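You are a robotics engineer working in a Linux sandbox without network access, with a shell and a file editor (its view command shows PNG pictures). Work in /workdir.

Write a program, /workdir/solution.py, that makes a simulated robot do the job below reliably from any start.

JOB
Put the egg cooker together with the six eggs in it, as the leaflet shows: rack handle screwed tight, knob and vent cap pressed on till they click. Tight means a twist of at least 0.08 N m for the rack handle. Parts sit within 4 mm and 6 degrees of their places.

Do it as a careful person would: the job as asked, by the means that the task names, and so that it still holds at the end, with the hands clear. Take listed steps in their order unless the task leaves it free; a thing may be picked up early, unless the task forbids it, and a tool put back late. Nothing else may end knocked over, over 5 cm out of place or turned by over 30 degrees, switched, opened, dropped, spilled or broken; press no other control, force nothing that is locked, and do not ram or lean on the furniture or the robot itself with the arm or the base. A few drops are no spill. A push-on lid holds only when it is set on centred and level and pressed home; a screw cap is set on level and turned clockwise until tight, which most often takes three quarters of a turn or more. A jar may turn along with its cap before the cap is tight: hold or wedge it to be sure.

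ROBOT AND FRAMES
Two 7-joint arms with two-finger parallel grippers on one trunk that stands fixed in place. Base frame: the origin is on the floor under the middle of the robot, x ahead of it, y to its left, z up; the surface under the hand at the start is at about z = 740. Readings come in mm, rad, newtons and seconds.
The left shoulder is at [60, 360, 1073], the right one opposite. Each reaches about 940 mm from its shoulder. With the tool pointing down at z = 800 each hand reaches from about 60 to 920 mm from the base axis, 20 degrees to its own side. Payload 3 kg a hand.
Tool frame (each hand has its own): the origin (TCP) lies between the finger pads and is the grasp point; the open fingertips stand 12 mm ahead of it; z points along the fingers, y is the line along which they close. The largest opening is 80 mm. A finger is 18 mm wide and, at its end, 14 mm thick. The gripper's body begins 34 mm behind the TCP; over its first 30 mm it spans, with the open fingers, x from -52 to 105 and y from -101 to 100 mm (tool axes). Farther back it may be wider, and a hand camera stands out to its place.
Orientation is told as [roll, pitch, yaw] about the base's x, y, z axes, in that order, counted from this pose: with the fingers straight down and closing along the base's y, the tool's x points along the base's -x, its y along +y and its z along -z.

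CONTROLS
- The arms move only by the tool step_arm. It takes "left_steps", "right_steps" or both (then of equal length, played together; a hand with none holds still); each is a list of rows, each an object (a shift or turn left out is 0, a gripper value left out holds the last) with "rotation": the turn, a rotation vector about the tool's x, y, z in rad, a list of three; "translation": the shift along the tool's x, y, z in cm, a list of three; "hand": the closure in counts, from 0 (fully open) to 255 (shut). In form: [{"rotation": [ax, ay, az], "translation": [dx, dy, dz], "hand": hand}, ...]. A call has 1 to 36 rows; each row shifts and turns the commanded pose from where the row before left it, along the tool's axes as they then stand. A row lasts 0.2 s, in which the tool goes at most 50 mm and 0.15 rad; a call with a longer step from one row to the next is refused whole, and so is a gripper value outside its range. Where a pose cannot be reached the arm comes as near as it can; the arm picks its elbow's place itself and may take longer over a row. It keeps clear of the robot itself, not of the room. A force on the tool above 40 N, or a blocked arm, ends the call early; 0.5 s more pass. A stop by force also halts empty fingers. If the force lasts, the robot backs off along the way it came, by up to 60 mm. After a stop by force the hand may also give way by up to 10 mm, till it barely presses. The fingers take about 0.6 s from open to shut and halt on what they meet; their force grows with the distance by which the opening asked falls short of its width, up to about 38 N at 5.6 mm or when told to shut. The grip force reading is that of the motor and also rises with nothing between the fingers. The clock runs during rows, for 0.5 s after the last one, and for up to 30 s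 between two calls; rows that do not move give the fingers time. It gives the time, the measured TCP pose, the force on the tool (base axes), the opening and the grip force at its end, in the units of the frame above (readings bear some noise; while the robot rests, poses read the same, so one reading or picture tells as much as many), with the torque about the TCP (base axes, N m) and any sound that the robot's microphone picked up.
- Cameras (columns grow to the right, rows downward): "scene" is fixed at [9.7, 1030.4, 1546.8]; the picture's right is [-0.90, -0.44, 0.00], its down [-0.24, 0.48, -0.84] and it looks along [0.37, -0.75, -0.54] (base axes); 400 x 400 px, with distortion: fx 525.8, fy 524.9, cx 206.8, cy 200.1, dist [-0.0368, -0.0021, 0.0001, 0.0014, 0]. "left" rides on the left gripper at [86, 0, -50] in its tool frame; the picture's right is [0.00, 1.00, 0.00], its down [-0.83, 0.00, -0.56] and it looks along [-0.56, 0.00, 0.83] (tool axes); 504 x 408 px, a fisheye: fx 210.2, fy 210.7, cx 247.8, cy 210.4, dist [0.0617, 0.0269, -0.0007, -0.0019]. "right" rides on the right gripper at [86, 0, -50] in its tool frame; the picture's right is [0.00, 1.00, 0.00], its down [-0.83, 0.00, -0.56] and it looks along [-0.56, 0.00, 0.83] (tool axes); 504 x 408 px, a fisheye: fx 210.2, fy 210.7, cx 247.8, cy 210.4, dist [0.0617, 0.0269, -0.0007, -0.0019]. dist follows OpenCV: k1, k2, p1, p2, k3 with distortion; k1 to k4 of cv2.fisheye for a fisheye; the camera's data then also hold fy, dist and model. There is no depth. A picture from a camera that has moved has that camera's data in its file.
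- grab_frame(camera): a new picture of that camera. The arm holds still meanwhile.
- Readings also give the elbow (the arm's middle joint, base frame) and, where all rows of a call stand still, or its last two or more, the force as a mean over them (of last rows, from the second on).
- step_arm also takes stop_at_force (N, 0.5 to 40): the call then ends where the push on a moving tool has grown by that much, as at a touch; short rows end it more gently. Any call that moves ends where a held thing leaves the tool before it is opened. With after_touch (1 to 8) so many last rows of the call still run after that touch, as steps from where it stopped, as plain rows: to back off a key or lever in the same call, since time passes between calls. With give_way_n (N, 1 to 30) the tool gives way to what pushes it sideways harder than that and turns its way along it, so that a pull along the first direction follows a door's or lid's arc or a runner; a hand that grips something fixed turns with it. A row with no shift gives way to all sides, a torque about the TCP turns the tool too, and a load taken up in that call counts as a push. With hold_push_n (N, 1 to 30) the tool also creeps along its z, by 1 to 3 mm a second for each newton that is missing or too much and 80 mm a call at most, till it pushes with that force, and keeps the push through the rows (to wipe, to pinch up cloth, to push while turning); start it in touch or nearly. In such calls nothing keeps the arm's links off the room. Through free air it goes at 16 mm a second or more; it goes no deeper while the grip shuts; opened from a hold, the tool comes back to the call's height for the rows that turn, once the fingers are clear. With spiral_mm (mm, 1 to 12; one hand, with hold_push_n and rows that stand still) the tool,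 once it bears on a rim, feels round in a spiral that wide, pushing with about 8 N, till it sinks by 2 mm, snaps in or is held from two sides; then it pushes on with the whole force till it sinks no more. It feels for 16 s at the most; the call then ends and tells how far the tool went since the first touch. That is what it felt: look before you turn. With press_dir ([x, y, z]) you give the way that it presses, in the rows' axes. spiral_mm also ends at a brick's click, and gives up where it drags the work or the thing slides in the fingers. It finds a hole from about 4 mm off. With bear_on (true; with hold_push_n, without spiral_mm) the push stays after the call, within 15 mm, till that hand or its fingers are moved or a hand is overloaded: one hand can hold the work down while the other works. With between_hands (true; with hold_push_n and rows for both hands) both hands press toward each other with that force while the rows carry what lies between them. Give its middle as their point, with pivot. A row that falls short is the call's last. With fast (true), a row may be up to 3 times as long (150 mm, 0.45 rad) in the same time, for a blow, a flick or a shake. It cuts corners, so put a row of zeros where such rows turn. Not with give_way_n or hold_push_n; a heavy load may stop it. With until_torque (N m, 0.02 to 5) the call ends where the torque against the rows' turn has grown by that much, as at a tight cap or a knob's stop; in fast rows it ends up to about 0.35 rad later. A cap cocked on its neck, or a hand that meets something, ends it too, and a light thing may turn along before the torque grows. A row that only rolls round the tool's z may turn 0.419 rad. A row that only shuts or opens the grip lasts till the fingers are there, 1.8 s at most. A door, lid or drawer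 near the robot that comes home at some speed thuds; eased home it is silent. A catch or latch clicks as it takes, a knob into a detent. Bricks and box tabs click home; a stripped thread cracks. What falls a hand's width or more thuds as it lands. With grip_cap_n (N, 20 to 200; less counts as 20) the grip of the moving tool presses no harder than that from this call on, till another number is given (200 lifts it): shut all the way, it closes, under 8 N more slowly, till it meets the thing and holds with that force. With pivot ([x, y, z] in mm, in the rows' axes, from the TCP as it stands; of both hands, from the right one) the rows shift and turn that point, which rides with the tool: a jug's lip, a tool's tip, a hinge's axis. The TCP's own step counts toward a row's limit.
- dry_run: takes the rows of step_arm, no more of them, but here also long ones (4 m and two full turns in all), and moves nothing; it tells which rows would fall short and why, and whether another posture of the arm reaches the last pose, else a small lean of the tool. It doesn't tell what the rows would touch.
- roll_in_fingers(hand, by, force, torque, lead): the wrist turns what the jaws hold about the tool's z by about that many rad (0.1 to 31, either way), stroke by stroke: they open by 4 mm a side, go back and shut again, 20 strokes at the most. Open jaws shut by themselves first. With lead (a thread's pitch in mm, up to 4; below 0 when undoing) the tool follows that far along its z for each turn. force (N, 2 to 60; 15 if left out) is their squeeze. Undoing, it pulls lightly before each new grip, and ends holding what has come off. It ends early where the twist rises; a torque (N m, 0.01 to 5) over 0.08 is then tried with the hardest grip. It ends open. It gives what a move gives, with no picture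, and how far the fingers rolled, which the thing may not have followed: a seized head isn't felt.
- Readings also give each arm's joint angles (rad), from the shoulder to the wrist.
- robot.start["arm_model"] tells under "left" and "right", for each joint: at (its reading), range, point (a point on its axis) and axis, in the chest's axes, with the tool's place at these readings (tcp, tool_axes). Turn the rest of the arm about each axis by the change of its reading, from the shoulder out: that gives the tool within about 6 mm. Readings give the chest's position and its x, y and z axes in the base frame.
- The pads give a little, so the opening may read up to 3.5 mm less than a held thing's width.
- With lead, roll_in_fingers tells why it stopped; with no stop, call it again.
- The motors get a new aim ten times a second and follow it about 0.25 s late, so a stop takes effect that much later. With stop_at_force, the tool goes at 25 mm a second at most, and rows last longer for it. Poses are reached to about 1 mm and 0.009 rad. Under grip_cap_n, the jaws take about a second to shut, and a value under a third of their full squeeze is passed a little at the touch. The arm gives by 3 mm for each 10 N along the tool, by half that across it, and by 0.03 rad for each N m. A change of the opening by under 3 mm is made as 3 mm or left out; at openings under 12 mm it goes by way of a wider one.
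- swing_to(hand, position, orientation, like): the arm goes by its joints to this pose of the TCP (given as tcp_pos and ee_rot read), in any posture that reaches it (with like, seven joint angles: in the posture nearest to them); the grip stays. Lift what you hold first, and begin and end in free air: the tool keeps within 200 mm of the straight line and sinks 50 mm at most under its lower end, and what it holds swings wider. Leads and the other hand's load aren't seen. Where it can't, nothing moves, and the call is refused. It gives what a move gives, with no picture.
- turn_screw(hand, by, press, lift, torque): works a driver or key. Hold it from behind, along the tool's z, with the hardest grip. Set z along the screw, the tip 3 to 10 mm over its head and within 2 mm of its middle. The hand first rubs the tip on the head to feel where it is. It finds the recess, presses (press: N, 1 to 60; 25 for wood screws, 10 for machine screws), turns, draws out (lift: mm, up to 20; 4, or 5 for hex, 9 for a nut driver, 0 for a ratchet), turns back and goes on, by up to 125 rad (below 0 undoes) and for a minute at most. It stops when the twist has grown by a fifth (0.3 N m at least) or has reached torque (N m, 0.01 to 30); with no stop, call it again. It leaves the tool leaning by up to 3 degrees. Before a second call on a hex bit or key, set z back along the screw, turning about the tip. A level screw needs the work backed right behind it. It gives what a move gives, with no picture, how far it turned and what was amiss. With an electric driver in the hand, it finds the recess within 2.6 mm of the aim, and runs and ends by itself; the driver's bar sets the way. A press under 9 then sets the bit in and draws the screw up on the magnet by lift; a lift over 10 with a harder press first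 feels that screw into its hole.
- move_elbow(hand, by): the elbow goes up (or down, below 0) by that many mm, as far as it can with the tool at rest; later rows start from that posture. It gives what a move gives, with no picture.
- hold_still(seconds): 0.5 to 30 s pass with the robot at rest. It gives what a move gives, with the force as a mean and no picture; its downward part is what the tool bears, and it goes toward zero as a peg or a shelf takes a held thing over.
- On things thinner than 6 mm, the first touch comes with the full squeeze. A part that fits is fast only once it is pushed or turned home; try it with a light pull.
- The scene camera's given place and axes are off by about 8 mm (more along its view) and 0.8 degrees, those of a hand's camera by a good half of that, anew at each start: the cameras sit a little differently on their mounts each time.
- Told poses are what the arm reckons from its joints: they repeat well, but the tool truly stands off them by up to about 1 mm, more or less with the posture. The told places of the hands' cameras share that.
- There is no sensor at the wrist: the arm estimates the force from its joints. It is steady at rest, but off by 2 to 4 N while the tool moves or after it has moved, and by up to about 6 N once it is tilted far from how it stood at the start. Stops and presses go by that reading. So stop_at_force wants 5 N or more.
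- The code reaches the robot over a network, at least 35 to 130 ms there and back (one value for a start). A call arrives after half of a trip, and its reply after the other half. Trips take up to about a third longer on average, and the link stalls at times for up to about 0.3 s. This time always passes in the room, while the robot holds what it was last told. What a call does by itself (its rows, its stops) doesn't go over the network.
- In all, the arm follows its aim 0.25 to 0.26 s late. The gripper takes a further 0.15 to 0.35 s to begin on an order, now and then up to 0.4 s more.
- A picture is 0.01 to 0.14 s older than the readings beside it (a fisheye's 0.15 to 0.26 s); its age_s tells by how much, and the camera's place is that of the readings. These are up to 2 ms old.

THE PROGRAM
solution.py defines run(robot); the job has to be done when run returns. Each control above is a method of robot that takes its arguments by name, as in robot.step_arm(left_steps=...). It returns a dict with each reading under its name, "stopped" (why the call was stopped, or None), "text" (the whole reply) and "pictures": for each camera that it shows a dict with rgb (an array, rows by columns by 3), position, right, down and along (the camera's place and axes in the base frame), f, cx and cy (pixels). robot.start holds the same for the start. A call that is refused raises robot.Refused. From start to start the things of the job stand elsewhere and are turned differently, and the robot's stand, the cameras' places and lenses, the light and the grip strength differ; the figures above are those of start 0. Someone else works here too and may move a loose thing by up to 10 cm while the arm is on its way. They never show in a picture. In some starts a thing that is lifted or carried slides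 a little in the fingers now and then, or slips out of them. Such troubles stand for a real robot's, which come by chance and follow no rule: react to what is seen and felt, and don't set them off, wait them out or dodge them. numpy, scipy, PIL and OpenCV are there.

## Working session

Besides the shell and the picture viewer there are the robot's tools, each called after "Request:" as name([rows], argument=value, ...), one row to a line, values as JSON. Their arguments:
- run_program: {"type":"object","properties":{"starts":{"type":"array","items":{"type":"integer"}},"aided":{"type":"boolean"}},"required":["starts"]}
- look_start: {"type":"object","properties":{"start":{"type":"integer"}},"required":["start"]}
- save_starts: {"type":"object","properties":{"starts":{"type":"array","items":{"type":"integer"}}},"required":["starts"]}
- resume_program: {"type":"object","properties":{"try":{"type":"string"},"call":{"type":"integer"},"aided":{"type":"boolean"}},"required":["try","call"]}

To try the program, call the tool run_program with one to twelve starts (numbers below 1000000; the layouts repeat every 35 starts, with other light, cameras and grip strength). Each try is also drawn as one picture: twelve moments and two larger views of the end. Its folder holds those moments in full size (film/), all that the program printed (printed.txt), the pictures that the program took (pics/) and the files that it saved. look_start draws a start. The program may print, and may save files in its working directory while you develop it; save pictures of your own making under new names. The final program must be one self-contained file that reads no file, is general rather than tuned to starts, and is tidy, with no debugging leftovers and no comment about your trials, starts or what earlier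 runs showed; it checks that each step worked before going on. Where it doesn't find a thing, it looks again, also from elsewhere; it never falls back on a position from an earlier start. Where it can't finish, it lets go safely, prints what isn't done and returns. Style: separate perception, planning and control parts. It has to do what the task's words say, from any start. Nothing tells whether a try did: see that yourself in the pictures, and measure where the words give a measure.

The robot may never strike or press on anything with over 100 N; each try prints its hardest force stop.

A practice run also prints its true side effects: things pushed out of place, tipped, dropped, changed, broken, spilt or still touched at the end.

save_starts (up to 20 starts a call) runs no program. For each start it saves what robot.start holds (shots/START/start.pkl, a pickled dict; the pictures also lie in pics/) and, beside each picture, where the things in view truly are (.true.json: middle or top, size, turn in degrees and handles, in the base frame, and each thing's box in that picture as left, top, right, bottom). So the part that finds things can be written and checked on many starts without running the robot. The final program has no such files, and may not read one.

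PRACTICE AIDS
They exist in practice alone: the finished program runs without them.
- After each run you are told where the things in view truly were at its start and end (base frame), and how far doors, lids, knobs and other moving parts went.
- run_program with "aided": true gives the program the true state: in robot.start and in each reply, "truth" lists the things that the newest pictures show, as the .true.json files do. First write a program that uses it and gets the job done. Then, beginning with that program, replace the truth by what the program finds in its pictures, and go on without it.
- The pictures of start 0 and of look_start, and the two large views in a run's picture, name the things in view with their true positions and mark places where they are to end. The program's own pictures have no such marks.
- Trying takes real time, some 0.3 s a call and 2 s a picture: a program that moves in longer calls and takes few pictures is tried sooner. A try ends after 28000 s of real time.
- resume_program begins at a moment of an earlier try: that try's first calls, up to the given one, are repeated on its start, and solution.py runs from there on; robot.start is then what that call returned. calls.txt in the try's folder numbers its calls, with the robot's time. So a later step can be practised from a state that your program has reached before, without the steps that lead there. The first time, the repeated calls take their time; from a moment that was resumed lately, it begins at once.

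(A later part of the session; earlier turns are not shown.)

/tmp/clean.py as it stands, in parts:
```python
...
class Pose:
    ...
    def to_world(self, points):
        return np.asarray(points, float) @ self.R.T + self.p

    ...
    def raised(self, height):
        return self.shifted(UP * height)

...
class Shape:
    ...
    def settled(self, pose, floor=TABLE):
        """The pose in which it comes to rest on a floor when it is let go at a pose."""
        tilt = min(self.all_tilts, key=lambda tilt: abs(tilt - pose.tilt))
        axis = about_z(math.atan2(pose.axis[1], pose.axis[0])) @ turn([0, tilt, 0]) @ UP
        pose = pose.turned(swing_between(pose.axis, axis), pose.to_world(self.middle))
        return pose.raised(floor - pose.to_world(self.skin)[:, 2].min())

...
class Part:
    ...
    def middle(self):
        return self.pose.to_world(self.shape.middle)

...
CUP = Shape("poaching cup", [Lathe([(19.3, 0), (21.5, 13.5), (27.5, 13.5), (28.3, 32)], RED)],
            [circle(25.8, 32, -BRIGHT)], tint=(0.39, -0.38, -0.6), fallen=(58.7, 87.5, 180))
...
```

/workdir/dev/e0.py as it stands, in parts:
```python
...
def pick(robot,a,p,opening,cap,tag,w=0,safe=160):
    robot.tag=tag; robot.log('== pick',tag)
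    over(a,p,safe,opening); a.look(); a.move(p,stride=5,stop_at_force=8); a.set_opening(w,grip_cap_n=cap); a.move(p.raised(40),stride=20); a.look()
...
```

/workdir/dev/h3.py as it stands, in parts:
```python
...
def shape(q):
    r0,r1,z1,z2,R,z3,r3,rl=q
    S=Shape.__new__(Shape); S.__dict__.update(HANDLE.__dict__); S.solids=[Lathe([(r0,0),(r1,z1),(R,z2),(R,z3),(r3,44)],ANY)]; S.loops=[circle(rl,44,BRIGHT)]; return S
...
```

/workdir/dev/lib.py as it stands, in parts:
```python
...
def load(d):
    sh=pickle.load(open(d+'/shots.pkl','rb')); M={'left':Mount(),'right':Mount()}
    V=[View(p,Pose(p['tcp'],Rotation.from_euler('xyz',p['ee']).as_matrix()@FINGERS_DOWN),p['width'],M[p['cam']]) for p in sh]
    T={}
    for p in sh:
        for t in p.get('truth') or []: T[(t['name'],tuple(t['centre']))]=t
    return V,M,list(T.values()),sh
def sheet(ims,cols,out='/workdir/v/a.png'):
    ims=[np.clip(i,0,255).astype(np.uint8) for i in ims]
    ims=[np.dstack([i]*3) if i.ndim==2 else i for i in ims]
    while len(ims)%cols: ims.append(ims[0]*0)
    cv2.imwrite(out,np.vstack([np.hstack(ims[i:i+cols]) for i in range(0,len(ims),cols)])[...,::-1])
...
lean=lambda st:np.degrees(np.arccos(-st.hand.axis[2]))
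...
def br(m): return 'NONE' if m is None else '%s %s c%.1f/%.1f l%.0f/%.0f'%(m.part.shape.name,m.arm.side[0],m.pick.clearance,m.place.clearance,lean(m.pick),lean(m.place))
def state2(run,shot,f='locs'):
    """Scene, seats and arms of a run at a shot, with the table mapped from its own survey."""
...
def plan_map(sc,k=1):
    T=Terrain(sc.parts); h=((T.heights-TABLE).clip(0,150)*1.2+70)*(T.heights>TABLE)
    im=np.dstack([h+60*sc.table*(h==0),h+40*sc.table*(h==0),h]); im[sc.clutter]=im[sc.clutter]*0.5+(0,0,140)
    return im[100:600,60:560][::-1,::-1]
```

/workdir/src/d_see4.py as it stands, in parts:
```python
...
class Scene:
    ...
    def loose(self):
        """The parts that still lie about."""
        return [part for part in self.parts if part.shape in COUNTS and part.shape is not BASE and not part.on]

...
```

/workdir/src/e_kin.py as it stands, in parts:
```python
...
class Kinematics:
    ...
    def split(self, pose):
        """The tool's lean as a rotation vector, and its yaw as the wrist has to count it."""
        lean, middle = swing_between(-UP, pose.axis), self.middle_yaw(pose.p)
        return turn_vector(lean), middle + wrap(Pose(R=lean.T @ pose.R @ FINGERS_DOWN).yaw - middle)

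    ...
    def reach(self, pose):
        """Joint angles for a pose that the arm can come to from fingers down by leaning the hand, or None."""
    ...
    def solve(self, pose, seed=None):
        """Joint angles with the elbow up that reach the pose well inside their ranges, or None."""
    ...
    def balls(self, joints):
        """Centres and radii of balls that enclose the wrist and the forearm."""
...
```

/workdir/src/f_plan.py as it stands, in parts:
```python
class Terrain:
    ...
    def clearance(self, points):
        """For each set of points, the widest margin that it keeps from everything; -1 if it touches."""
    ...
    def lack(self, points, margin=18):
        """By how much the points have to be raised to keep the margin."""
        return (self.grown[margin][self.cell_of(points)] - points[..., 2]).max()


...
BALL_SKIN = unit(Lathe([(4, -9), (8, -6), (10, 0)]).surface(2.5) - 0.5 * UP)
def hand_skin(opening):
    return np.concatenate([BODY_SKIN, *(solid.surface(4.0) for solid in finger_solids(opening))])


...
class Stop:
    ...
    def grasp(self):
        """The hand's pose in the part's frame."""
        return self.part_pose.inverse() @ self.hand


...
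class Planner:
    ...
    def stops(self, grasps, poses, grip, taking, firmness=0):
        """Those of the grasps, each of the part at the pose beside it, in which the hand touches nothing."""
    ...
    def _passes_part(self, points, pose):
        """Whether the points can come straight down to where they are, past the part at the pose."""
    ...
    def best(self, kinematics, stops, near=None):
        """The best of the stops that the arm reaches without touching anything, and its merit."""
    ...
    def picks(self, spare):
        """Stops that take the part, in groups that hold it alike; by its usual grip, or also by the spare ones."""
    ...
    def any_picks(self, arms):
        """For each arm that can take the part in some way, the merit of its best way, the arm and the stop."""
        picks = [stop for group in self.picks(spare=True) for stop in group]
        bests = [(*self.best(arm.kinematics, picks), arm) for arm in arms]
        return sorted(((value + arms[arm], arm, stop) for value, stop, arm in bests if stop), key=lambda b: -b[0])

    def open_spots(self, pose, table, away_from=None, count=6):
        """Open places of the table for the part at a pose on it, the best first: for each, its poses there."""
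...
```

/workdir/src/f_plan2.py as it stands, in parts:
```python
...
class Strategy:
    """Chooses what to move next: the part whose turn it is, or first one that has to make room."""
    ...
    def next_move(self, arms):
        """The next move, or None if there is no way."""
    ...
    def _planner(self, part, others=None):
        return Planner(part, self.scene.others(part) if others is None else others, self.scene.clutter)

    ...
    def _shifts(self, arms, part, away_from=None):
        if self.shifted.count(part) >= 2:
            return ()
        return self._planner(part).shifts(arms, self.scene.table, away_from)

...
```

View /workdir/runs/026_start113/film.png

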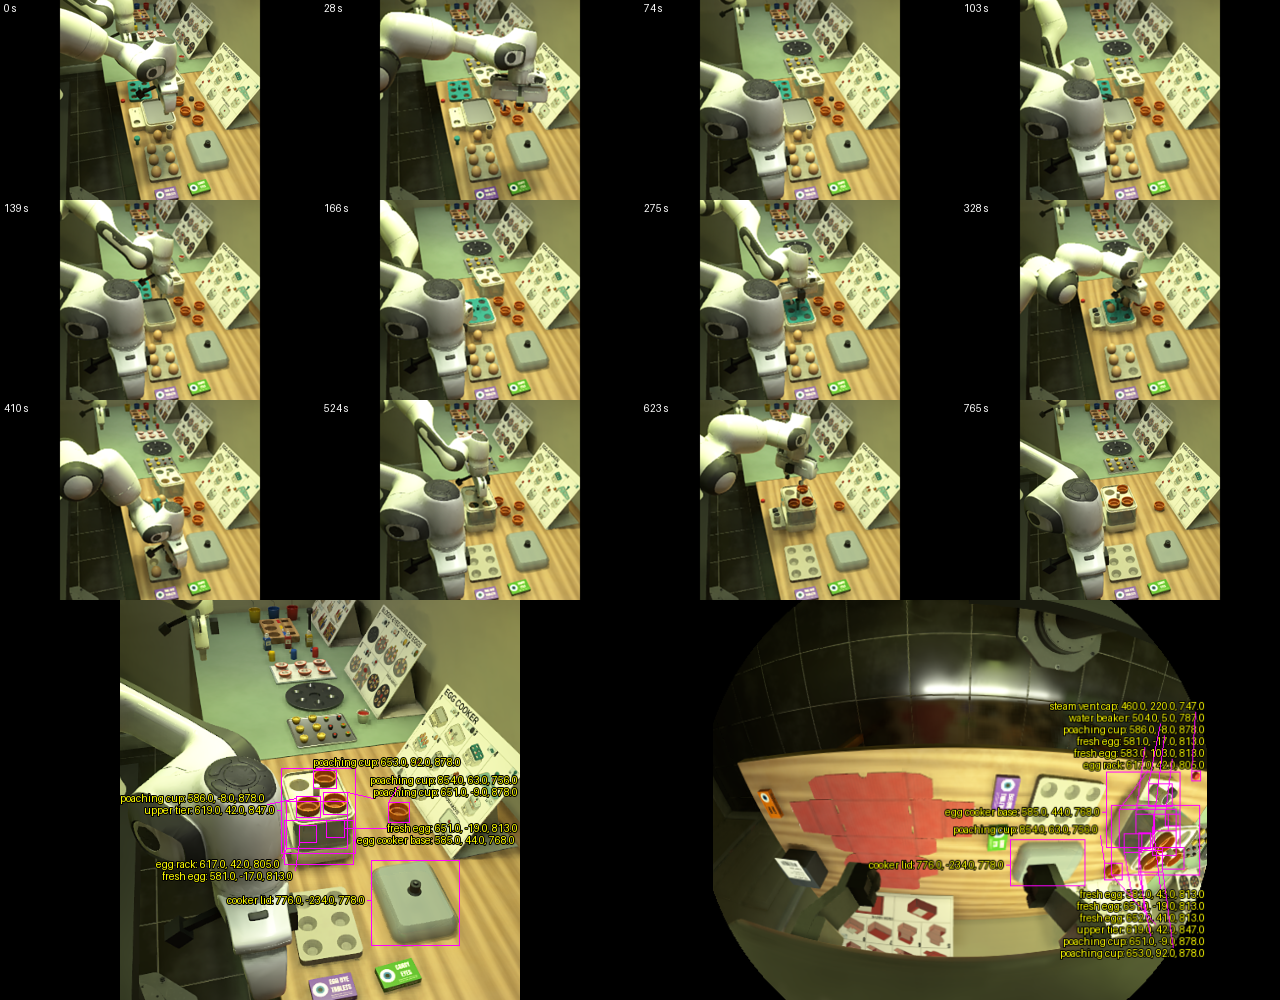

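```bash
cd /workdir; cat > /tmp/a.py <<'E'
exec(open('/workdir/dev/lib.py').read())
sc,seats,arms=state2('026_113',66)
print([(p.shape.name,p.middle.round(),bool(p.on)) for p in sc.parts])
st=Strategy(sc,seats)
cup=[p for p in sc.loose() if p.shape is CUP]
print(cup)
for c in cup:
    pl=st._planner(c)
    for g in pl.picks(True):
        print(len(g),max(s.clearance for s in g),round(lean(g[0])),g[0].grasp.p.round(),[pl.best(a.kinematics,g)[0] for a in arms])
    print(pl.any_picks(arms))
sheet([plan_map(sc)],1)
E
OMP_NUM_THREADS=1 python3 /tmp/a.py; grep -n '^> \(find\|leaflet\|plan\)' runs/026_start113/log.txt | head -30 | cut -c1-170
```

```text
[('rack', array([618.,  43., 804.]), True), ('base', array([619.,  43., 768.]), False), ('upper tier', array([619.,  41., 848.]), True), ('lid', array([ 776., -234.,  778.]), False), ('poaching cup', array([650., -10., 879.]), True), ('poaching cup', array([854.,  63., 756.]), False), ('poaching cup', array([585.,  -8., 878.]), True), ('poaching cup', array([652.,  90., 881.]), True), ('leaflet', array([990.,  87., 873.]), False), ('water beaker', array([503.,   5., 786.]), True), ('rack handle', array([618.,  43., 843.]), True), ('timer knob', array([511.,  83., 780.]), True), ('vent cap', array([460., 220., 747.]), False), ('egg', array([585., 103., 813.]), True), ('egg', array([654., -20., 813.]), True), ('egg', array([654.,  41., 811.]), True), ('egg', array([655., 102., 812.]), True), ('egg', array([583.,  42., 812.]), True), ('egg', array([584., -18., 813.]), True)]
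[<__main__.Part object at 0x7fac90fd1240>]
15 18.0 40 [-6.  0. 35.] [-inf, -inf]
13 12.0 30 [-2. -0. 28.] [-inf, -inf]
15 12.0 30 [-3. -0. 31.] [-inf, -inf]
15 12.0 30 [-4. -0. 33.] [-inf, -inf]
14 12.0 30 [-2. -0. 31.] [-inf, -inf]
15 12.0 30 [-3. -0. 34.] [-inf, -inf]
15 18.0 30 [-4. -0. 36.] [np.float64(4.868736805561433), -inf]
11 12.0 30 [-2. -0. 22.] [-inf, -inf]
13 12.0 30 [-3. -0. 25.] [-inf, -inf]
14 12.0 30 [-4. -0. 27.] [-inf, -inf]
14 12.0 20 [-1.  0. 29.] [-inf, -inf]
14 12.0 20 [-2. -0. 32.] [-inf, -inf]
15 12.0 20 [-3.  0. 33.] [-inf, -inf]
15 12.0 20 [-1.  0. 32.] [-inf, -inf]
15 12.0 20 [-2. -0. 35.] [-inf, -inf]
15 12.0 20 [-3.  0. 36.] [-inf, -inf]
12 12.0 20 [-1.  0. 23.] [-inf, -inf]
10 12.0 20 [-2. -0. 26.] [-inf, -inf]
12 12.0 20 [-3.  0. 27.] [-inf, -inf]
13 12.0 10 [-1. -0. 29.] [-inf, -inf]
14 12.0 10 [-1. -0. 32.] [-inf, -inf]
17 12.0 10 [-2. -0. 34.] [-inf, -inf]
14 12.0 10 [-1. -0. 32.] [-inf, -inf]
17 12.0 10 [-1. -0. 35.] [-inf, -inf]
17 12.0 10 [-2. -0. 37.] [-inf, -inf]
11 12.0 10 [-1. -0. 23.] [-inf, -inf]
11 12.0 10 [-1. -0. 26.] [-inf, -inf]
11 12.0 10 [-2. -0. 28.] [-inf, -inf]
16 12.0 0 [ 0.  0. 29.] [-inf, -inf]
20 12.0 0 [ 0.  0. 32.] [-inf, -inf]
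21 12.0 0 [ 0.  0. 34.] [-inf, -inf]
20 12.0 0 [ 0.  0. 32.] [-inf, -inf]
22 12.0 0 [ 0.  0. 35.] [-inf, -inf]
23 12.0 0 [ 0.  0. 37.] [-inf, -inf]
14 9.0 0 [ 0.  0. 23.] [-inf, -inf]
14 12.0 0 [ 0.  0. 26.] [-inf, -inf]
16 12.0 0 [ 0.  0. 28.] [-inf, -inf]
21 12.0 10 [ 1.  0. 29.] [-inf, -inf]
23 12.0 10 [ 1.  0. 32.] [-inf, -inf]
26 12.0 10 [ 2. -0. 34.] [-inf, -inf]
22 12.0 10 [ 1.  0. 32.] [-inf, -inf]
26 12.0 10 [ 1.  0. 35.] [-inf, -inf]
26 12.0 10 [ 2. -0. 37.] [-inf, -inf]
17 12.0 10 [ 1.  0. 23.] [-inf, -inf]
20 12.0 10 [ 1.  0. 26.] [-inf, -inf]
17 12.0 10 [ 2. -0. 28.] [-inf, -inf]
22 12.0 20 [ 1. -0. 29.] [-inf, -inf]
22 12.0 20 [ 2.  0. 32.] [-inf, -inf]
24 12.0 20 [ 3. -0. 33.] [-inf, -inf]
23 12.0 20 [ 1. -0. 32.] [-inf, -inf]
24 12.0 20 [ 2.  0. 35.] [-inf, -inf]
24 12.0 20 [ 3. -0. 36.] [-inf, -inf]
18 12.0 20 [ 1. -0. 23.] [-inf, -inf]
16 12.0 20 [ 2.  0. 26.] [-inf, -inf]
18 12.0 20 [ 3. -0. 27.] [-inf, -inf]
19 12.0 30 [ 2.  0. 28.] [-inf, -inf]
21 12.0 30 [ 4.  0. 31.] [-inf, -inf]
22 12.0 30 [ 5.  0. 33.] [-inf, -inf]
21 12.0 30 [ 2.  0. 31.] [-inf, -inf]
22 12.0 30 [ 4.  0. 34.] [-inf, -inf]
22 18.0 30 [ 5.  0. 36.] [-inf, -inf]
15 12.0 30 [ 2.  0. 22.] [-inf, -inf]
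17 12.0 30 [ 4.  0. 25.] [-inf, -inf]
18 12.0 30 [ 5.  0. 27.] [-inf, -inf]
12 12.0 40 [-1.  2. 28.] [-inf, -inf]
14 12.0 40 [-2.  4. 30.] [-inf, -inf]
15 12.0 40 [-2.  5. 32.] [-inf, -inf]
15 12.0 40 [-1.  2. 31.] [-inf, -inf]
14 12.0 40 [-2.  4. 33.] [-inf, -inf]
15 18.0 40 [-2.  5. 35.] [-inf, -inf]
12 12.0 40 [-1.  2. 22.] [-inf, -inf]
11 12.0 40 [-2.  4. 24.] [-inf, -inf]
14 12.0 40 [-2.  5. 26.] [-inf, -inf]
12 12.0 50 [-2.  3. 28.] [-inf, -inf]
13 12.0 50 [-2.  5. 29.] [-inf, -inf]
14 12.0 50 [-2.  6. 31.] [-inf, -inf]
14 12.0 50 [-2.  3. 31.] [-inf, -inf]
14 12.0 50 [-2.  5. 32.] [-inf, -inf]
15 12.0 50 [-2.  6. 34.] [-inf, -inf]
12 12.0 50 [-2.  3. 22.] [-inf, -inf]
11 12.0 50 [-3.  5. 23.] [-inf, -inf]
12 12.0 50 [-3.  6. 25.] [-inf, -inf]
[(np.float64(4.868736805561433), <__main__.A object at 0x7fac90f60ad0>, <__main__.Stop object at 0x7fac90fd3770>)]
23:> leaflet [(0.83, array([991.,  87., 873.])), (0.19, array([961.,  86., 873.]))]
24:> find water beaker 0.66 [ 637.3 -102.2  773. ] 0.0
25:> find rack handle 0.72 [ 482.  -110.1  762. ] 0.0
26:> find timer knob 0.84 [840.  147.7 749. ] 0.0
27:> find vent cap 0.91 [460.5 220.7 747.4] 0.0
28:> find egg 0.84 [ 533.7 -182.1  770.6] 0.0
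29:> find egg 0.83 [ 525.8 -305.7  770.5] 0.0
30:> find egg 0.82 [ 597.1 -310.1  770.6] 0.0
31:> find egg 0.8 [ 529.7 -244.   770.4] 0.0
32:> find egg 0.73 [ 581.3 -103.4  768. ] 0.0
33:> find egg 0.73 [ 601.6 -248.4  770.7] 0.0
34:> plan timer knob seat left 18.4 [(4.5, array([839., 147., 758.]), 10, -200), (12.0, array([506.,  84., 787.]), 10, -201)]
59:> plan water beaker seat left 26.8 [(9.0, array([ 637., -103.,  796.]), 0, -40), (18.0, array([503.,   8., 810.]), 0, -21)]
80:> plan rack seat left 28.3 [(18.0, array([567., 287., 774.]), 0, -5), (18.0, array([618.,  43., 815.]), 0, -1)]
107:> plan rack handle seat left 28.7 [(18.0, array([ 482., -111.,  777.]), 0, -50), (18.0, array([619.,  42., 858.]), 0, -51)]
145:> plan egg seat left 22.5 [(18.0, array([ 582., -106.,  773.]), 20, -81), (6.0, array([580.,  43., 818.]), 20, -151)]
173:> plan egg seat right 19.7 [(6.0, array([ 598., -310.,  776.]), 10, 45), (4.5, array([653.,  43., 818.]), 10, 29)]
202:> plan egg seat right 24.6 [(6.0, array([ 534., -183.,  776.]), 0, 36), (12.0, array([583., 103., 818.]), 0, 79)]
230:> plan egg seat right 21.5 [(4.5, array([ 531., -244.,  776.]), 10, 38), (9.0, array([654., 101., 818.]), 10, 49)]
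258:> plan egg seat right 24.7 [(6.0, array([ 602., -249.,  776.]), 0, 10), (12.0, array([581., -19., 817.]), 0, 99)]
286:> plan egg seat right 22.2 [(4.5, array([ 527., -306.,  776.]), 10, 4), (9.0, array([652., -20., 818.]), 10, -51)]
315:> plan upper tier seat left 27.5 [(18.0, array([739., 294., 846.]), 0, 4), (18.0, array([617.,  44., 895.]), 0, -1)]
366:> plan poaching cup seat left 21.0 [(9.0, array([756., 127., 777.]), 0, -129), (4.5, array([651.,  -8., 900.]), 0, -121)]
387:> plan poaching cup seat left 21.0 [(12.0, array([767.,  40., 777.]), 0, -162), (4.5, array([652.,  93., 900.]), 0, -161)]
408:> plan poaching cup seat right 19.2 [(18.0, array([805., -43., 777.]), 10, 26), (6.0, array([588.,  -3., 899.]), 10, 219)]
```

```bash
cd /workdir; cat > /tmp/a.py <<'E'
exec(open('/workdir/dev/lib.py').read())
import collections
sc,seats,arms=state2('026_113',66)
st=Strategy(sc,seats)
c=[p for p in sc.loose() if p.shape is CUP][0]
pl=st._planner(c)
for a in arms:
    k=a.kinematics; R=collections.defaultdict(list)
    for g in pl.picks(True):
        for s in g:
            j=k.reach(s.hand)
            if j is None: continue
            up=k.solve(s.hand.raised(70),j) is not None
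            cen,r=k.balls(j)
            lacks=[round(float(pl.terrain.lack(cc+rr*BALL_SKIN,6))) for cc,rr in zip(cen,r)]
            R[round(lean(s))].append((max(lacks),int(np.argmax(lacks)),up,round(np.degrees(k.split(s.hand)[1])),s.clearance,round(j[3],2)))
    for l in sorted(R): print(a.side,l,len(R[l]),sorted(R[l])[:4])
print(len(list(st._shifts(arms,c))))
print(br(st.next_move(arms)))
print(k.low,k.high)
E
OMP_NUM_THREADS=1 python3 /tmp/a.py
```

```text
left 20 110 [(3, 5, True, -59, np.float64(9.0), np.float64(0.65)), (5, 5, True, -59, np.float64(9.0), np.float64(0.63)), (6, 3, True, -49, np.float64(12.0), np.float64(0.78)), (6, 5, True, -59, np.float64(9.0), np.float64(0.64))]
left 30 136 [(-1, 5, True, -69, np.float64(6.0), np.float64(0.78)), (1, 5, True, -69, np.float64(4.5), np.float64(0.76)), (2, 5, True, -69, np.float64(4.5), np.float64(0.77)), (4, 5, True, -69, np.float64(3.0), np.float64(0.75))]
left 40 58 [(15, 4, True, -69, np.float64(4.5), np.float64(0.89)), (41, 4, True, -59, np.float64(12.0), np.float64(1.01)), (62, 4, True, -49, np.float64(18.0), np.float64(1.07)), (65, 3, True, -149, np.float64(1.5), np.float64(0.82))]
left 50 37 [(76, 3, True, -179, np.float64(3.0), np.float64(1.06)), (78, 3, True, -179, np.float64(3.0), np.float64(1.05)), (79, 3, True, -179, np.float64(3.0), np.float64(1.06)), (80, 3, True, -159, np.float64(1.5), np.float64(1.0))]
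right 50 1 [(135, 4, True, 201, np.float64(1.5), np.float64(0.61))]
0
NONE
[-2.86 -1.73 -2.86  0.1  -2.86 -0.58 -3.65] [2.86 1.73 2.86 3.04 2.86 3.12 2.08]
```

```bash
cd /workdir; cat > /tmp/a.py <<'E'
exec(open('/workdir/dev/lib.py').read())
import collections
sc,seats,arms=state2('026_113',66)
st=Strategy(sc,seats)
c=[p for p in sc.loose() if p.shape is CUP][0]
pl=st._planner(c)
(first,arm,pick),=pl.any_picks(arms)
print(pick.hand.p,pick.hand.R,pick.clearance)
for poses in pl.open_spots(CUP.settled(c.pose),sc.table,count=14):
    places=pl.stops(itertools.repeat(pick.grasp),poses,pick.grip,taking=False)
    v,p=pl.best(arm.kinematics,places,pick.hand)
    print(poses[0].p.round(),len(poses),len(places),v,p and p.clearance)
sheet([plan_map(sc)],1)
E
OMP_NUM_THREADS=1 python3 /tmp/a.py
```

```text
[851.95  66.72 775.79] [[-0.32  0.93  0.18]
 [ 0.81  0.37 -0.47]
 [-0.5   0.   -0.87]] 6.0
[610. 285. 740.] 12 0 -inf None
[535. 270. 740.] 12 0 -inf None
[595. 360. 740.] 12 0 -inf None
[520. 345. 740.] 12 0 -inf None
[ 490. -330.  740.] 2 0 -inf None
[ 490. -150.  740.] 12 0 -inf None
[670. 330. 740.] 12 0 -inf None
[715. 270. 740.] 12 0 -inf None
[610. 210. 740.] 12 0 -inf None
[730. 375. 740.] 12 0 -inf None
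[520. 195. 740.] 12 0 -inf None
[775. 225. 740.] 12 0 -inf None
[775. 315. 740.] 12 0 -inf None
[ 640. -120.  740.] 10 0 -inf None
```

```bash
cd /workdir; cat >> /tmp/a.py <<'E'
pose=poses[0]; hand=pose@pick.grasp
print(pick.grip.width,pick.grip.slants,pick.grip.loose,pick.grasp.p,pose.p,pose.R,c.pose.p,c.pose.R)
for o in (62,64,67):
    pts=hand.to_world(hand_skin(o)); print(o,pl.terrain.clearance(pts[None]),pl._passes_part(pts,pose),pts[:,2].min())
E
OMP_NUM_THREADS=1 python3 /tmp/a.py | tail -12; grep -n "^CUP" -A6 src/c_parts.py
```

```text
[520. 195. 740.] 12 0 -inf None
[775. 225. 740.] 12 0 -inf None
[775. 315. 740.] 12 0 -inf None
[ 640. -120.  740.] 10 0 -inf None
56 (0,) 62 [-1.54  4.23 35.79] [ 640. -120.  740.] [[ 1.   -0.03  0.  ]
 [ 0.03  1.    0.  ]
 [ 0.    0.    1.  ]] [853.59  62.53 740.  ] [[ 1.   -0.03  0.  ]
 [ 0.03  1.    0.  ]
 [ 0.    0.    1.  ]]
62 [-1.] False 760.9019237886471
64 [-1.] True 760.9019237886471
67 [-1.] True 760.9019237886471
11:CUP_HOLES = [(x, y) for x in (32.7, -32.7) for y in (-50, 50)]
12-
13-
14-def lip(z0, z1):
15-    """The low wall round the top of the base and of the tier."""
16-    return ([Prism((2, 82), 1, z0, z1, (x, 0)) for x in (-69, 69)]
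17-            + [Prism((55, 2), 1, z0, z1, (0, y)) for y in (-96, 96)]
--
53:CUP = Shape("poaching cup", [Lathe([(19.3, 0), (21.5, 13.5), (27.5, 13.5), (28.3, 32)], RED)],
54-            [circle(25.8, 32, -BRIGHT)], tint=(0.39, -0.38, -0.6), fallen=(58.7, 87.5, 180))
55-KNOB = Shape("timer knob", [Lathe([(14.5, 0), (13, 18)], -BRIGHT)], [circle(3, 0, -BRIGHT)],
56-             tint=(-0.15, 0.19, -0.75), plain=0.55, fallen=(94.8, 180))
57-CAP = Shape("vent cap", [Lathe([(11.8, 0), (11.8, 12.4), (9.8, 14.7)], RED)], [circle(5.8, 0, -BRIGHT)],
58-            tint=(0.67, 0.13, -0.37), plain=0.6, fallen=(90, 180))
59-BEAKER = Shape("water beaker", [Lathe([(12.6, 0), (17, 66)], ANY)],
```

```bash
cd /workdir; sed -n 438,562p runs/026_start123/log.txt | cut -c1-210
```

```text
> plan egg SHIFT right 24.9 [(12.0, array([537., -90., 761.]), 4, 98), (12.0, array([ 431., -151.,  761.]), 13, 128)]
#284 step l 23  t759.2 [399.5, 520.1, 1078.6] [-0.1, -0.1, 0.0] F [0.5, 0.5, 0.3] w 79.4 g 0.3  
#285 step r 16  t763.1 [536.4, -90.0, 806.5] [-2.6, -2.7, 98.2] F [-0.8, 2.3, 1.5] w 53.4 g 0.0  
#286 shot 78 right 
>   locate egg 0.81 [ 0.1 -0.3 -0.3] [-0.  -0.  -1.5]
#287 step r 2  t764.3 [536.9, -90.2, 802.7] [-2.6, -2.7, 96.8] F [-1.0, 0.2, 1.2] w 53.4 g 0.1  
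#288 step r 10 {'stop_at_force': 8} t766.9 [536.7, -90.1, 761.5] [-2.6, -2.7, 96.8] F [0.8, 2.3, 3.0] w 53.4 g 0.0  
#289 step r 1 {'grip_cap_n': 20} t768.3 [536.7, -90.4, 761.5] [-2.7, -2.9, 96.8] F [0.2, 1.9, 1.6] w 40.9 g 19.2  
#290 step r 4  t769.7 [536.9, -90.2, 776.5] [-2.7, -2.9, 96.8] F [-0.6, 1.0, -0.9] w 40.7 g 18.9  
#291 step r 13  t773.0 [430.6, -150.1, 778.9] [-2.4, -13.1, 128.2] F [-1.6, 2.0, 1.9] w 40.7 g 18.3  
#292 shot 79 right 
>   held egg [0.68 0.59 0.58 0.54 0.55] [-0.7  0.1  0.8] [ 0.  -0.1  0.1]
#293 step r 3  t775.0 [430.8, -149.9, 773.1] [-2.6, -13.0, 128.4] F [-5.3, 3.8, 18.3] w 40.7 g 16.1  
#294 step r 12 {'stop_at_force': 5} t776.2 [430.9, -151.2, 771.1] [-2.5, -13.1, 128.3] F [-1.7, 2.4, -0.7] w 40.7 g 15.7 stopped in row 3 (right hand): touch 
#295 step r 11 {'stop_at_force': 5} t777.3 [431.1, -152.0, 770.5] [-2.5, -13.0, 128.3] F [-2.3, 2.0, 1.6] w 40.7 g 15.9 stopped in row 2 (right hand): touch 
#296 step r 1  t778.5 [431.2, -152.0, 770.5] [-2.5, -13.0, 128.3] F [-2.1, 1.7, 1.1] w 48.6 g 0.0  
#297 step r 5  t780.1 [431.1, -151.6, 790.2] [-2.5, -13.0, 128.3] F [-2.1, 1.6, -1.2] w 48.6 g 0.0  
#298 step r 3  t781.3 [430.7, -151.8, 815.4] [-2.5, -13.0, 128.3] F [-1.7, 2.1, 0.1] w 48.6 g 0.0  
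#299 shot 80 right 
#300 step r 20  t786.2 [399.7, -520.1, 1080.4] [0.2, 0.0, 0.1] F [0.1, 2.1, -0.1] w 48.6 g 0.2  
#301 swin r 0 {'position': [400.0, -520.0, 1080.0], 'orientation': [0, 0, 0], 'like': [-0.440141744652192, -0.5430830411079152, 1.5235850438057394e-07, 2.5806843138054436, -8.091860675190112e-06, 1.103863521194
#302 step r 12  t794.5 [418.2, -140.1, 824.2] [-0.2, 0.2, -40.2] F [-0.4, 0.0, 1.4] w 79.6 g 0.1  
#303 shot 81 right 
#304 step r 16  t798.6 [450.1, -79.1, 823.9] [-0.3, 0.0, 74.4] F [-2.1, -1.7, 0.0] w 79.6 g 0.0  
#305 shot 82 right 
#306 step r 3  t799.9 [426.2, -166.1, 823.7] [0.1, 0.1, 74.8] F [-0.2, 1.5, 1.1] w 79.6 g 0.0  
#307 shot 83 right 
#308 step r 16  t803.9 [445.3, -148.0, 823.9] [-0.2, 0.3, -171.0] F [-2.4, 0.8, 0.9] w 79.6 g 0.1  
#309 shot 84 right 
>   ENDS [-4936, 5374] [-0.38  0.47 -0.8 ]
> EXAMINED egg 0.71 [ 430. -151.  761.] [ 419.8 -142.8  765.9] 143
> plan egg SHIFT right 22.8 [(18.0, array([ 420., -143.,  767.]), 3, -50), (9.0, array([ 429., -149.,  761.]), 53, 129)]
#310 step r 26  t815.6 [399.8, -519.7, 1080.6] [0.1, 0.0, 0.1] F [-0.3, 1.8, 0.2] w 79.6 g 0.0  
#311 swin r 0 {'position': [400.0, -520.0, 1080.0], 'orientation': [0, 0, 0], 'like': [-0.440141744652192, -0.5430830411079152, 1.5235850438057394e-07, 2.5806843138054436, -8.091860675190112e-06, 1.103863521194
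#312 step r 14  t824.1 [420.3, -143.3, 814.8] [0.7, -3.1, -49.9] F [-1.6, 0.3, 0.9] w 53.6 g 0.1  
#313 shot 85 right 
>   locate egg 0.74 [ 0.  -0.4 -0.1] [ 0.  -0.   1.5]
#314 step r 2  t825.3 [419.0, -144.0, 810.7] [0.7, -3.1, -49.4] F [-0.4, 0.1, 2.5] w 53.6 g 0.0  
#315 step r 10 {'stop_at_force': 8} t827.9 [421.0, -143.2, 766.4] [0.3, -3.3, -49.4] F [-1.4, -0.6, 3.4] w 53.6 g 0.1  
#316 step r 1 {'grip_cap_n': 20} t829.5 [421.0, -143.3, 766.3] [0.3, -3.3, -49.4] F [-1.3, -0.6, 3.4] w 41.2 g 18.4  
#317 step r 4  t830.9 [421.2, -143.9, 781.5] [0.3, -3.3, -49.4] F [-0.6, 1.0, -1.2] w 41.2 g 18.7  
#318 step r 29  t837.4 [429.5, -148.6, 779.0] [2.6, 52.7, 130.4] F [-0.9, 3.0, 3.9] w 41.2 g 18.8  
#319 shot 86 right 
>   held egg [0.88 0.78 0.74 0.53 0.59] [0.3 0.5 0.2] [-0.2  0.1  0.2]
#320 step r 3  t839.4 [429.3, -148.7, 766.7] [2.9, 52.5, 131.1] F [-2.4, 2.7, 3.0] w 41.0 g 15.1  
#321 step r 9 {'stop_at_force': 5} t841.3 [430.0, -148.4, 760.9] [2.9, 52.5, 131.1] F [-1.3, 1.8, 3.4] w 41.0 g 15.4 stopped in row 6 (right hand): touch 
#322 step r 1  t842.5 [429.9, -148.4, 760.9] [2.9, 52.5, 131.6] F [-1.9, 1.6, 3.4] w 49.0 g 0.0  
#323 step r 5  t844.1 [430.0, -148.6, 780.7] [2.9, 52.5, 131.6] F [-0.7, 0.5, 1.6] w 49.0 g 0.1  
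#324 step r 3  t845.3 [429.3, -149.1, 805.7] [2.9, 52.5, 131.6] F [-1.6, 2.6, 1.6] w 49.0 g 0.0  
#325 shot 87 right 
#326 step r 30  t852.3 [418.9, -139.8, 824.6] [-0.3, 0.0, -40.4] F [-0.9, 1.9, 1.3] w 80.0 g 0.0  
#327 shot 88 right 
#328 step r 16  t856.3 [449.5, -77.0, 824.4] [-0.3, 0.1, 74.6] F [-2.2, -0.3, 0.4] w 80.0 g 0.1  
#329 shot 89 right 
#330 step r 3  t857.8 [426.0, -165.3, 823.8] [0.0, -0.1, 74.7] F [-0.9, 1.5, 1.1] w 80.0 g 0.0  
#331 shot 90 right 
#332 step r 16  t861.8 [446.7, -146.9, 823.9] [-0.1, 0.1, -170.8] F [-1.6, 1.3, 1.6] w 80.0 g 0.1  
#333 shot 91 right 
>   ENDS [-2538, 7753] [ 0.47 -0.76  0.45]
> EXAMINED egg 0.71 [ 430. -150.  761.] [ 428.4 -150.4  762.6] 63
> plan egg seat left 20.4 [(9.0, array([ 430., -153.,  767.]), 33, -58), (6.0, array([544., 117., 817.]), 30, -56)]
#334 step r 26  t873.0 [399.6, -519.6, 1081.5] [-0.2, 0.4, -0.4] F [-0.8, 2.4, -0.4] w 80.0 g 0.1  
#335 step l 25  t878.6 [428.3, -152.7, 809.1] [0.2, 33.4, -58.3] F [0.0, -0.3, -1.5] w 53.6 g 0.0  
#336 shot 92 left 
>   locate egg 0.76 [ 1.9  1.9 -0.6] [ 0.  -0.  -2.8]
#337 step l 2  t879.8 [431.5, -150.8, 805.9] [1.0, 33.4, -60.2] F [-0.3, -1.0, -0.9] w 53.6 g 0.1  
#338 step l 9 {'stop_at_force': 8} t882.2 [431.0, -150.3, 765.9] [1.0, 33.4, -60.2] F [-0.1, -1.4, -0.6] w 53.6 g 0.0  
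#339 step l 1 {'grip_cap_n': 20} t884.3 [431.2, -150.3, 766.1] [1.1, 33.4, -59.6] F [-0.7, -0.8, -0.1] w 40.7 g 16.2  
#340 step l 4  t885.7 [431.2, -150.5, 781.7] [1.0, 33.4, -59.6] F [0.3, -1.5, -2.0] w 40.7 g 15.9  
#341 step l 20  t887.0 [454.2, -127.0, 798.6] [1.0, 32.7, -59.7] F [0.5, -1.1, -0.3] w 29.4 g 0.0 stopped in row 4 (left hand): the held thing left the tool; the commanded pose is now the measured one 
> TROUBLE stopped in row 4 (left hand): the held thing left the tool; the commanded pose is now the measured one
#342 step l 1  t887.9 [454.4, -127.2, 798.4] [0.9, 32.7, -59.7] F [-0.3, -1.3, -0.4] w 0.0 g 0.1  
> TROUBLE the egg slipped out of the fingers
#343 step l 13  t891.1 [453.9, -126.9, 1020.7] [0.9, 32.7, -59.7] F [-1.6, -0.4, -0.8] w 0.0 g 0.0  
#344 step l 19  t895.7 [399.5, 520.1, 1079.4] [0.0, -0.2, -0.1] F [1.1, -1.2, -0.8] w 0.0 g 0.1  
#345 step r 11  t898.8 [453.8, -127.0, 951.2] [0.0, 5.9, -15.0] F [-1.1, 1.2, 1.4] w 80.0 g 0.0  
#346 shot 93 right 
#347 step r 13  t902.2 [454.0, -126.3, 951.6] [-0.1, 5.7, 76.4] F [-0.7, 1.4, 1.2] w 80.0 g 0.0  
#348 shot 94 right 
>   locate rack 0.48 [ 0.7 -5.9  0. ] [ 0.   0.  -0.3]
>   locate base 0.72 [ 1.3 -4.8  0. ] [ 0.   0.  -0.1]
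>   locate rack 0.48 [-1.6  5.8  0. ] [ 0.   0.  -0.2]
> guesses egg [(1.24, array([ 456., -138.,  763.]), 90), (0.27, array([436., -90., 765.]), 82), (0.2, array([ 420., -242.,  777.]), 15)]
#349 step r 11  t909.4 [398.2, -519.8, 1080.7] [0.1, 0.0, -0.3] F [0.2, 2.9, 0.8] w 80.0 g 0.0  
#350 step r 12  t912.5 [443.2, -127.8, 830.5] [-0.2, -0.2, -40.0] F [-1.2, 0.5, 0.4] w 80.0 g 0.1  
#351 step r 2  t913.5 [443.8, -127.9, 833.0] [-0.1, -0.2, -40.5] F [-0.1, 0.1, 0.2] w 80.0 g 0.1  
#352 shot 95 right 
#353 step r 9  t916.1 [441.1, -142.0, 833.1] [0.5, 0.0, 17.3] F [-0.8, 2.5, 1.9] w 80.0 g 0.1  
#354 shot 96 right 
#355 step r 9  t918.7 [476.1, -66.3, 832.3] [-0.2, 0.4, 74.2] F [-1.6, 0.7, 0.2] w 80.0 g 0.1  
#356 shot 97 right 
#357 step r 16  t922.7 [471.1, -135.2, 832.6] [-0.2, 0.1, -171.0] F [-1.5, 1.2, 1.8] w 80.0 g 0.1  
#358 shot 98 right 
>   ENDS [8332, -2627] [ 0.92 -0.37 -0.12]
> EXAMINED egg 0.73 [ 456. -138.  763.] [ 455.2 -138.1  762.1] 97
> plan egg seat right 18.0 [(12.0, array([ 456., -138.,  768.]), 17, 158), (4.5, array([542., 114., 813.]), 80, 144)]
#359 step r 26  t934.4 [400.0, -519.2, 1080.2] [0.0, -0.1, 0.1] F [0.2, 2.4, 0.5] w 80.0 g 0.2  
#360 step r 24  t939.9 [456.5, -138.8, 807.4] [1.4, -17.0, 157.8] F [-1.6, 1.2, 1.0] w 53.4 g 0.0  
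#361 shot 99 right 
>   locate egg 0.73 [-0.8 -0.2 -0.6] [-0.   0.  -0.1]
#362 step r 2  t941.1 [455.6, -138.9, 804.2] [1.4, -16.7, 158.1] F [-1.6, 1.7, 2.6] w 53.4 g 0.1  
#363 step r 9 {'stop_at_force': 8} t943.5 [455.4, -138.3, 771.0] [1.4, -16.7, 158.1] F [0.5, 2.1, 3.5] w 53.4 g 0.1 stopped in row 9 (right hand): touch 
#364 step r 2 {'stop_at_force': 8} t944.6 [455.6, -138.2, 771.0] [1.5, -16.7, 158.1] F [-0.7, 2.2, 3.2] w 53.4 g 0.0 stopped in row 2 (right hand): touch 
#365 step r 3  t945.8 [455.1, -138.2, 800.3] [1.4, -16.7, 158.1] F [-3.0, 1.1, -0.3] w 53.4 g 0.0  
> TROUBLE the hand didn't get round the egg
#366 step r 12  t948.8 [456.0, -138.6, 1019.8] [1.3, -16.7, 158.1] F [0.1, 2.4, 1.0] w 53.4 g 0.1  
#367 step r 22  t954.0 [399.9, -519.5, 1081.2] [-0.2, -0.2, 0.0] F [0.5, 1.1, 1.7] w 53.4 g 0.0  
#368 step r 11  t956.8 [455.3, -138.5, 952.3] [0.0, 6.1, -16.6] F [-0.7, 0.0, 0.1] w 79.4 g 0.1  
#369 shot 100 right 
#370 step r 13  t960.2 [455.6, -137.4, 951.5] [-0.2, 5.7, 75.4] F [-2.3, 0.2, 0.6] w 79.4 g 0.0  
#371 shot 101 right 
>   locate rack 0.54 [ 0.6 -0.8  0. ] [-0.  -0.   0.4]
>   locate base 0.74 [0.2 0.2 0. ] [ 0.  0. -0.]
>   locate rack 0.54 [-0.3 -0.   0. ] [-0.   0.  -0.1]
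>   locate egg 0.63 [ 1.1 -0.9  0. ] [ 0.  -0.  -5.3]
> plan egg seat right 18.1 [(12.0, array([ 456., -139.,  767.]), 17, 153), (4.5, array([542., 113., 813.]), 80, 144)]
#372 step r 11  t964.4 [397.8, -519.4, 1080.3] [0.0, -0.1, -0.2] F [-0.3, 1.2, 0.5] w 79.4 g 0.1  
#373 step r 2  t965.4 [400.4, -519.9, 1079.2] [-0.1, -0.1, -0.1] F [-1.7, 0.7, 1.2] w 79.4 g 0.1  
#374 step r 23  t970.7 [455.0, -139.8, 808.7] [1.3, -17.0, 152.6] F [-2.7, 2.8, 1.6] w 53.4 g 0.0  
#375 shot 102 right 
>   locate egg 0.75 [-1.2  1.3 -0.1] [ 0.  -0.   5.7]
#376 step r 2  t971.9 [455.2, -138.1, 803.5] [0.4, -17.1, 158.7] F [-1.5, 1.0, 2.4] w 53.4 g 0.0  
#377 step r 9 {'stop_at_force': 8} t974.4 [455.5, -138.0, 771.5] [0.5, -16.7, 158.7] F [-0.8, -0.4, 4.2] w 53.4 g 0.2 stopped in row 9 (right hand): touch 
#378 step r 2 {'stop_at_force': 8} t975.4 [455.6, -137.9, 771.4] [0.5, -16.7, 158.7] F [-1.1, 0.2, 3.1] w 53.4 g 0.2 stopped in row 2 (right hand): touch 
#379 step r 3  t976.7 [455.8, -138.1, 801.3] [0.4, -16.7, 158.7] F [-1.7, -0.2, 0.6] w 53.4 g 0.1  
```

View /workdir/runs/026_start123/film.png

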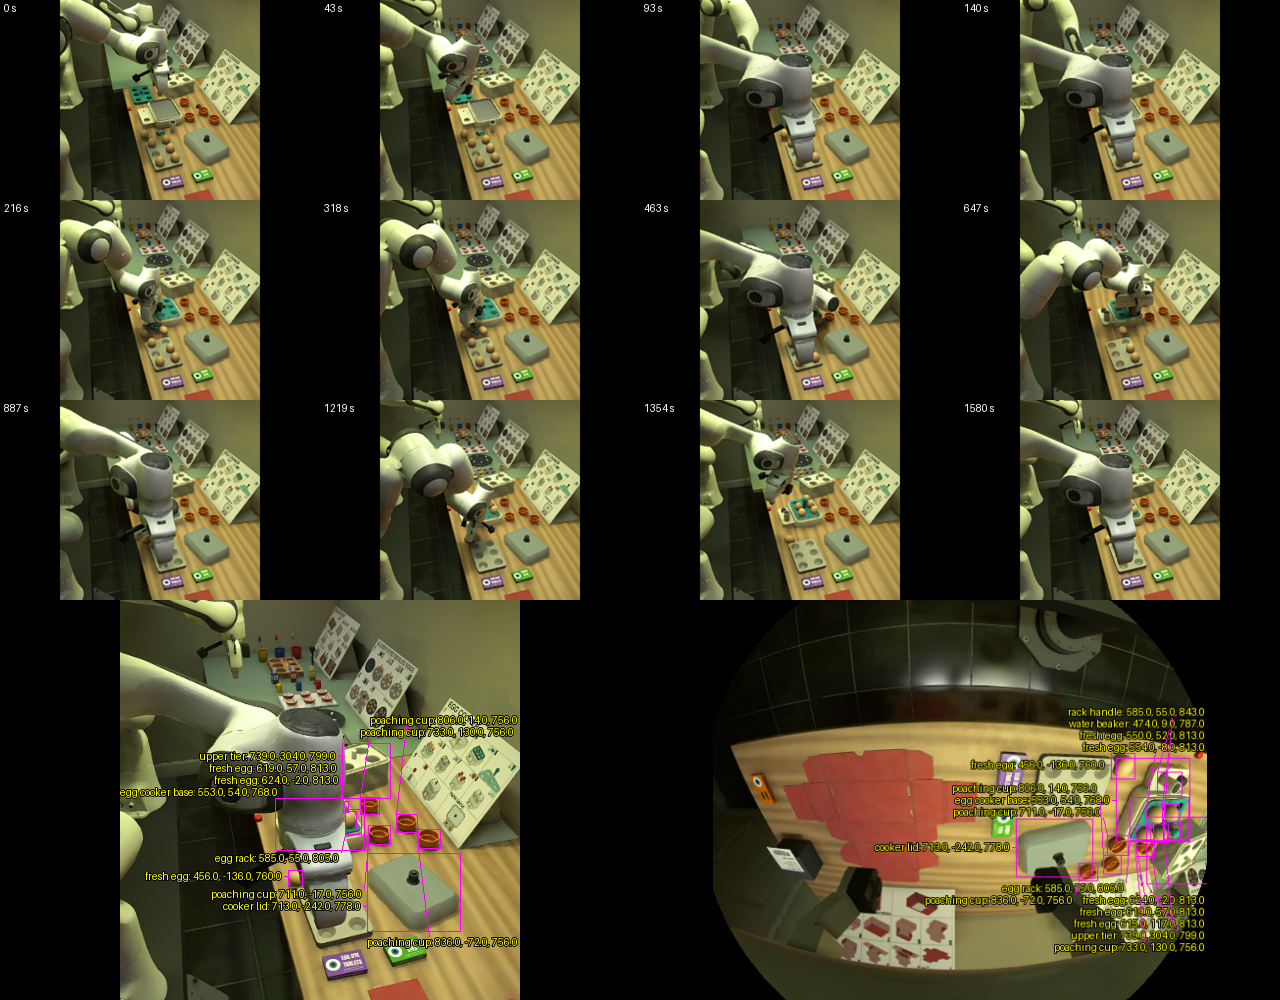

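```bash
cd /workdir; cat > /tmp/a.py <<'E'
exec(open('/workdir/dev/lib.py').read())
sc,seats,arms=state2('026_123',99)
V,M,T,sh=load('/workdir/runs/026_start123')
m=plan_map(sc)
ims=[cv2.resize(m.astype(np.float32),(504,408))]
for i in (2,7,78,80,93,99,100,101): ims.append(V[i].image*1.3)
sheet(ims,3)
E
OMP_NUM_THREADS=1 python3 /tmp/a.py; sed -n '/^def map_table/,/^$/p' src/d_see*.py; grep -n "def map_table" -A45 src/d_see*.py | cut -d- -f3- | tail -45
```

```text
def map_table(views, parts, cells):
    """Which cells of the table's plane belong to the table, and which of them hold some other, low thing."""
    points = np.column_stack([cells.reshape(-1, 2), np.full(cells.size // 2, TABLE + 8)])
    bare, cluttered = np.zeros(len(points)), np.zeros(len(points))
    for view in views:
        weight = unit(view.camera.p - points)[:, 2] ** 8
        near = np.flatnonzero(weight > 0.02)
        near = near[view.sees(points[near], parts)]
        tints = view.tints(points[near])
        wooden = np.sum((tints[:, :2] / (0.11, 0.17)) ** 2, 1) < 1
        lit = tints[:, 2] > -1.1
        bare[near] += weight[near] * (wooden & lit)
        cluttered[near] += weight[near] * (~wooden & lit)
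    bare, cluttered = (a.reshape(cells.shape[:2]) for a in (bare > cluttered, cluttered > 2 * bare))
    labels, _ = ndimage.label(ndimage.binary_opening(bare, np.ones((3, 3))))
    largest = np.argwhere(labels == 1 + np.argmax(np.bincount(labels.ravel())[1:]))
    table = cv2.fillConvexPoly(np.zeros(bare.shape, np.uint8), cv2.convexHull(largest[:, ::-1].astype(np.int32)), 1) > 0
    cluttered = ndimage.binary_opening(cluttered & ndimage.binary_erosion(table, iterations=5), np.ones((4, 4)))
    return table, ndimage.binary_closing(cluttered, cv2.getStructuringElement(cv2.MORPH_ELLIPSE, (19, 19)))

src/d_see3.py:309:def map_table(views, parts, cells):
    """Which cells of the table's plane belong to the table, and which of them hold some other, low thing."""
    points = np.column_stack([cells.reshape(-1, 2), np.full(cells.size // 2, TABLE + 8)])
    bare, cluttered = np.zeros(len(points)), np.zeros(len(points))
    for view in views:
        weight = unit(view.camera.p - points)[:, 2] ** 8
        near = np.flatnonzero(weight > 0.02)
        near = near[view.sees(points[near], parts)]
        tints = view.tints(points[near])
        wooden = np.sum((tints[:, :2] / (0.11, 0.17)) ** 2, 1) < 1
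        lit = tints[:, 2] > -1.1
        bare[near] += weight[near] * (wooden & lit)
        cluttered[near] += weight[near] * (~wooden & lit)
    bare, cluttered = (a.reshape(cells.shape[:2]) for a in (bare > cluttered, cluttered > 2 * bare))
    labels, _ = ndimage.label(ndimage.binary_opening(bare, np.ones((3, 3))))
    largest = np.argwhere(labels == 1 + np.argmax(np.bincount(labels.ravel())[1:]))
    table = cv2.fillConvexPoly(np.zeros(bare.shape, np.uint8), cv2.convexHull(largest[:, ::-1].astype(np.int32)), 1) > 0
    cluttered = ndimage.binary_opening(cluttered & ndimage.binary_erosion(table, iterations=5), np.ones((4, 4)))
    return table, ndimage.binary_closing(cluttered, cv2.getStructuringElement(cv2.MORPH_ELLIPSE, (19, 19)))
```

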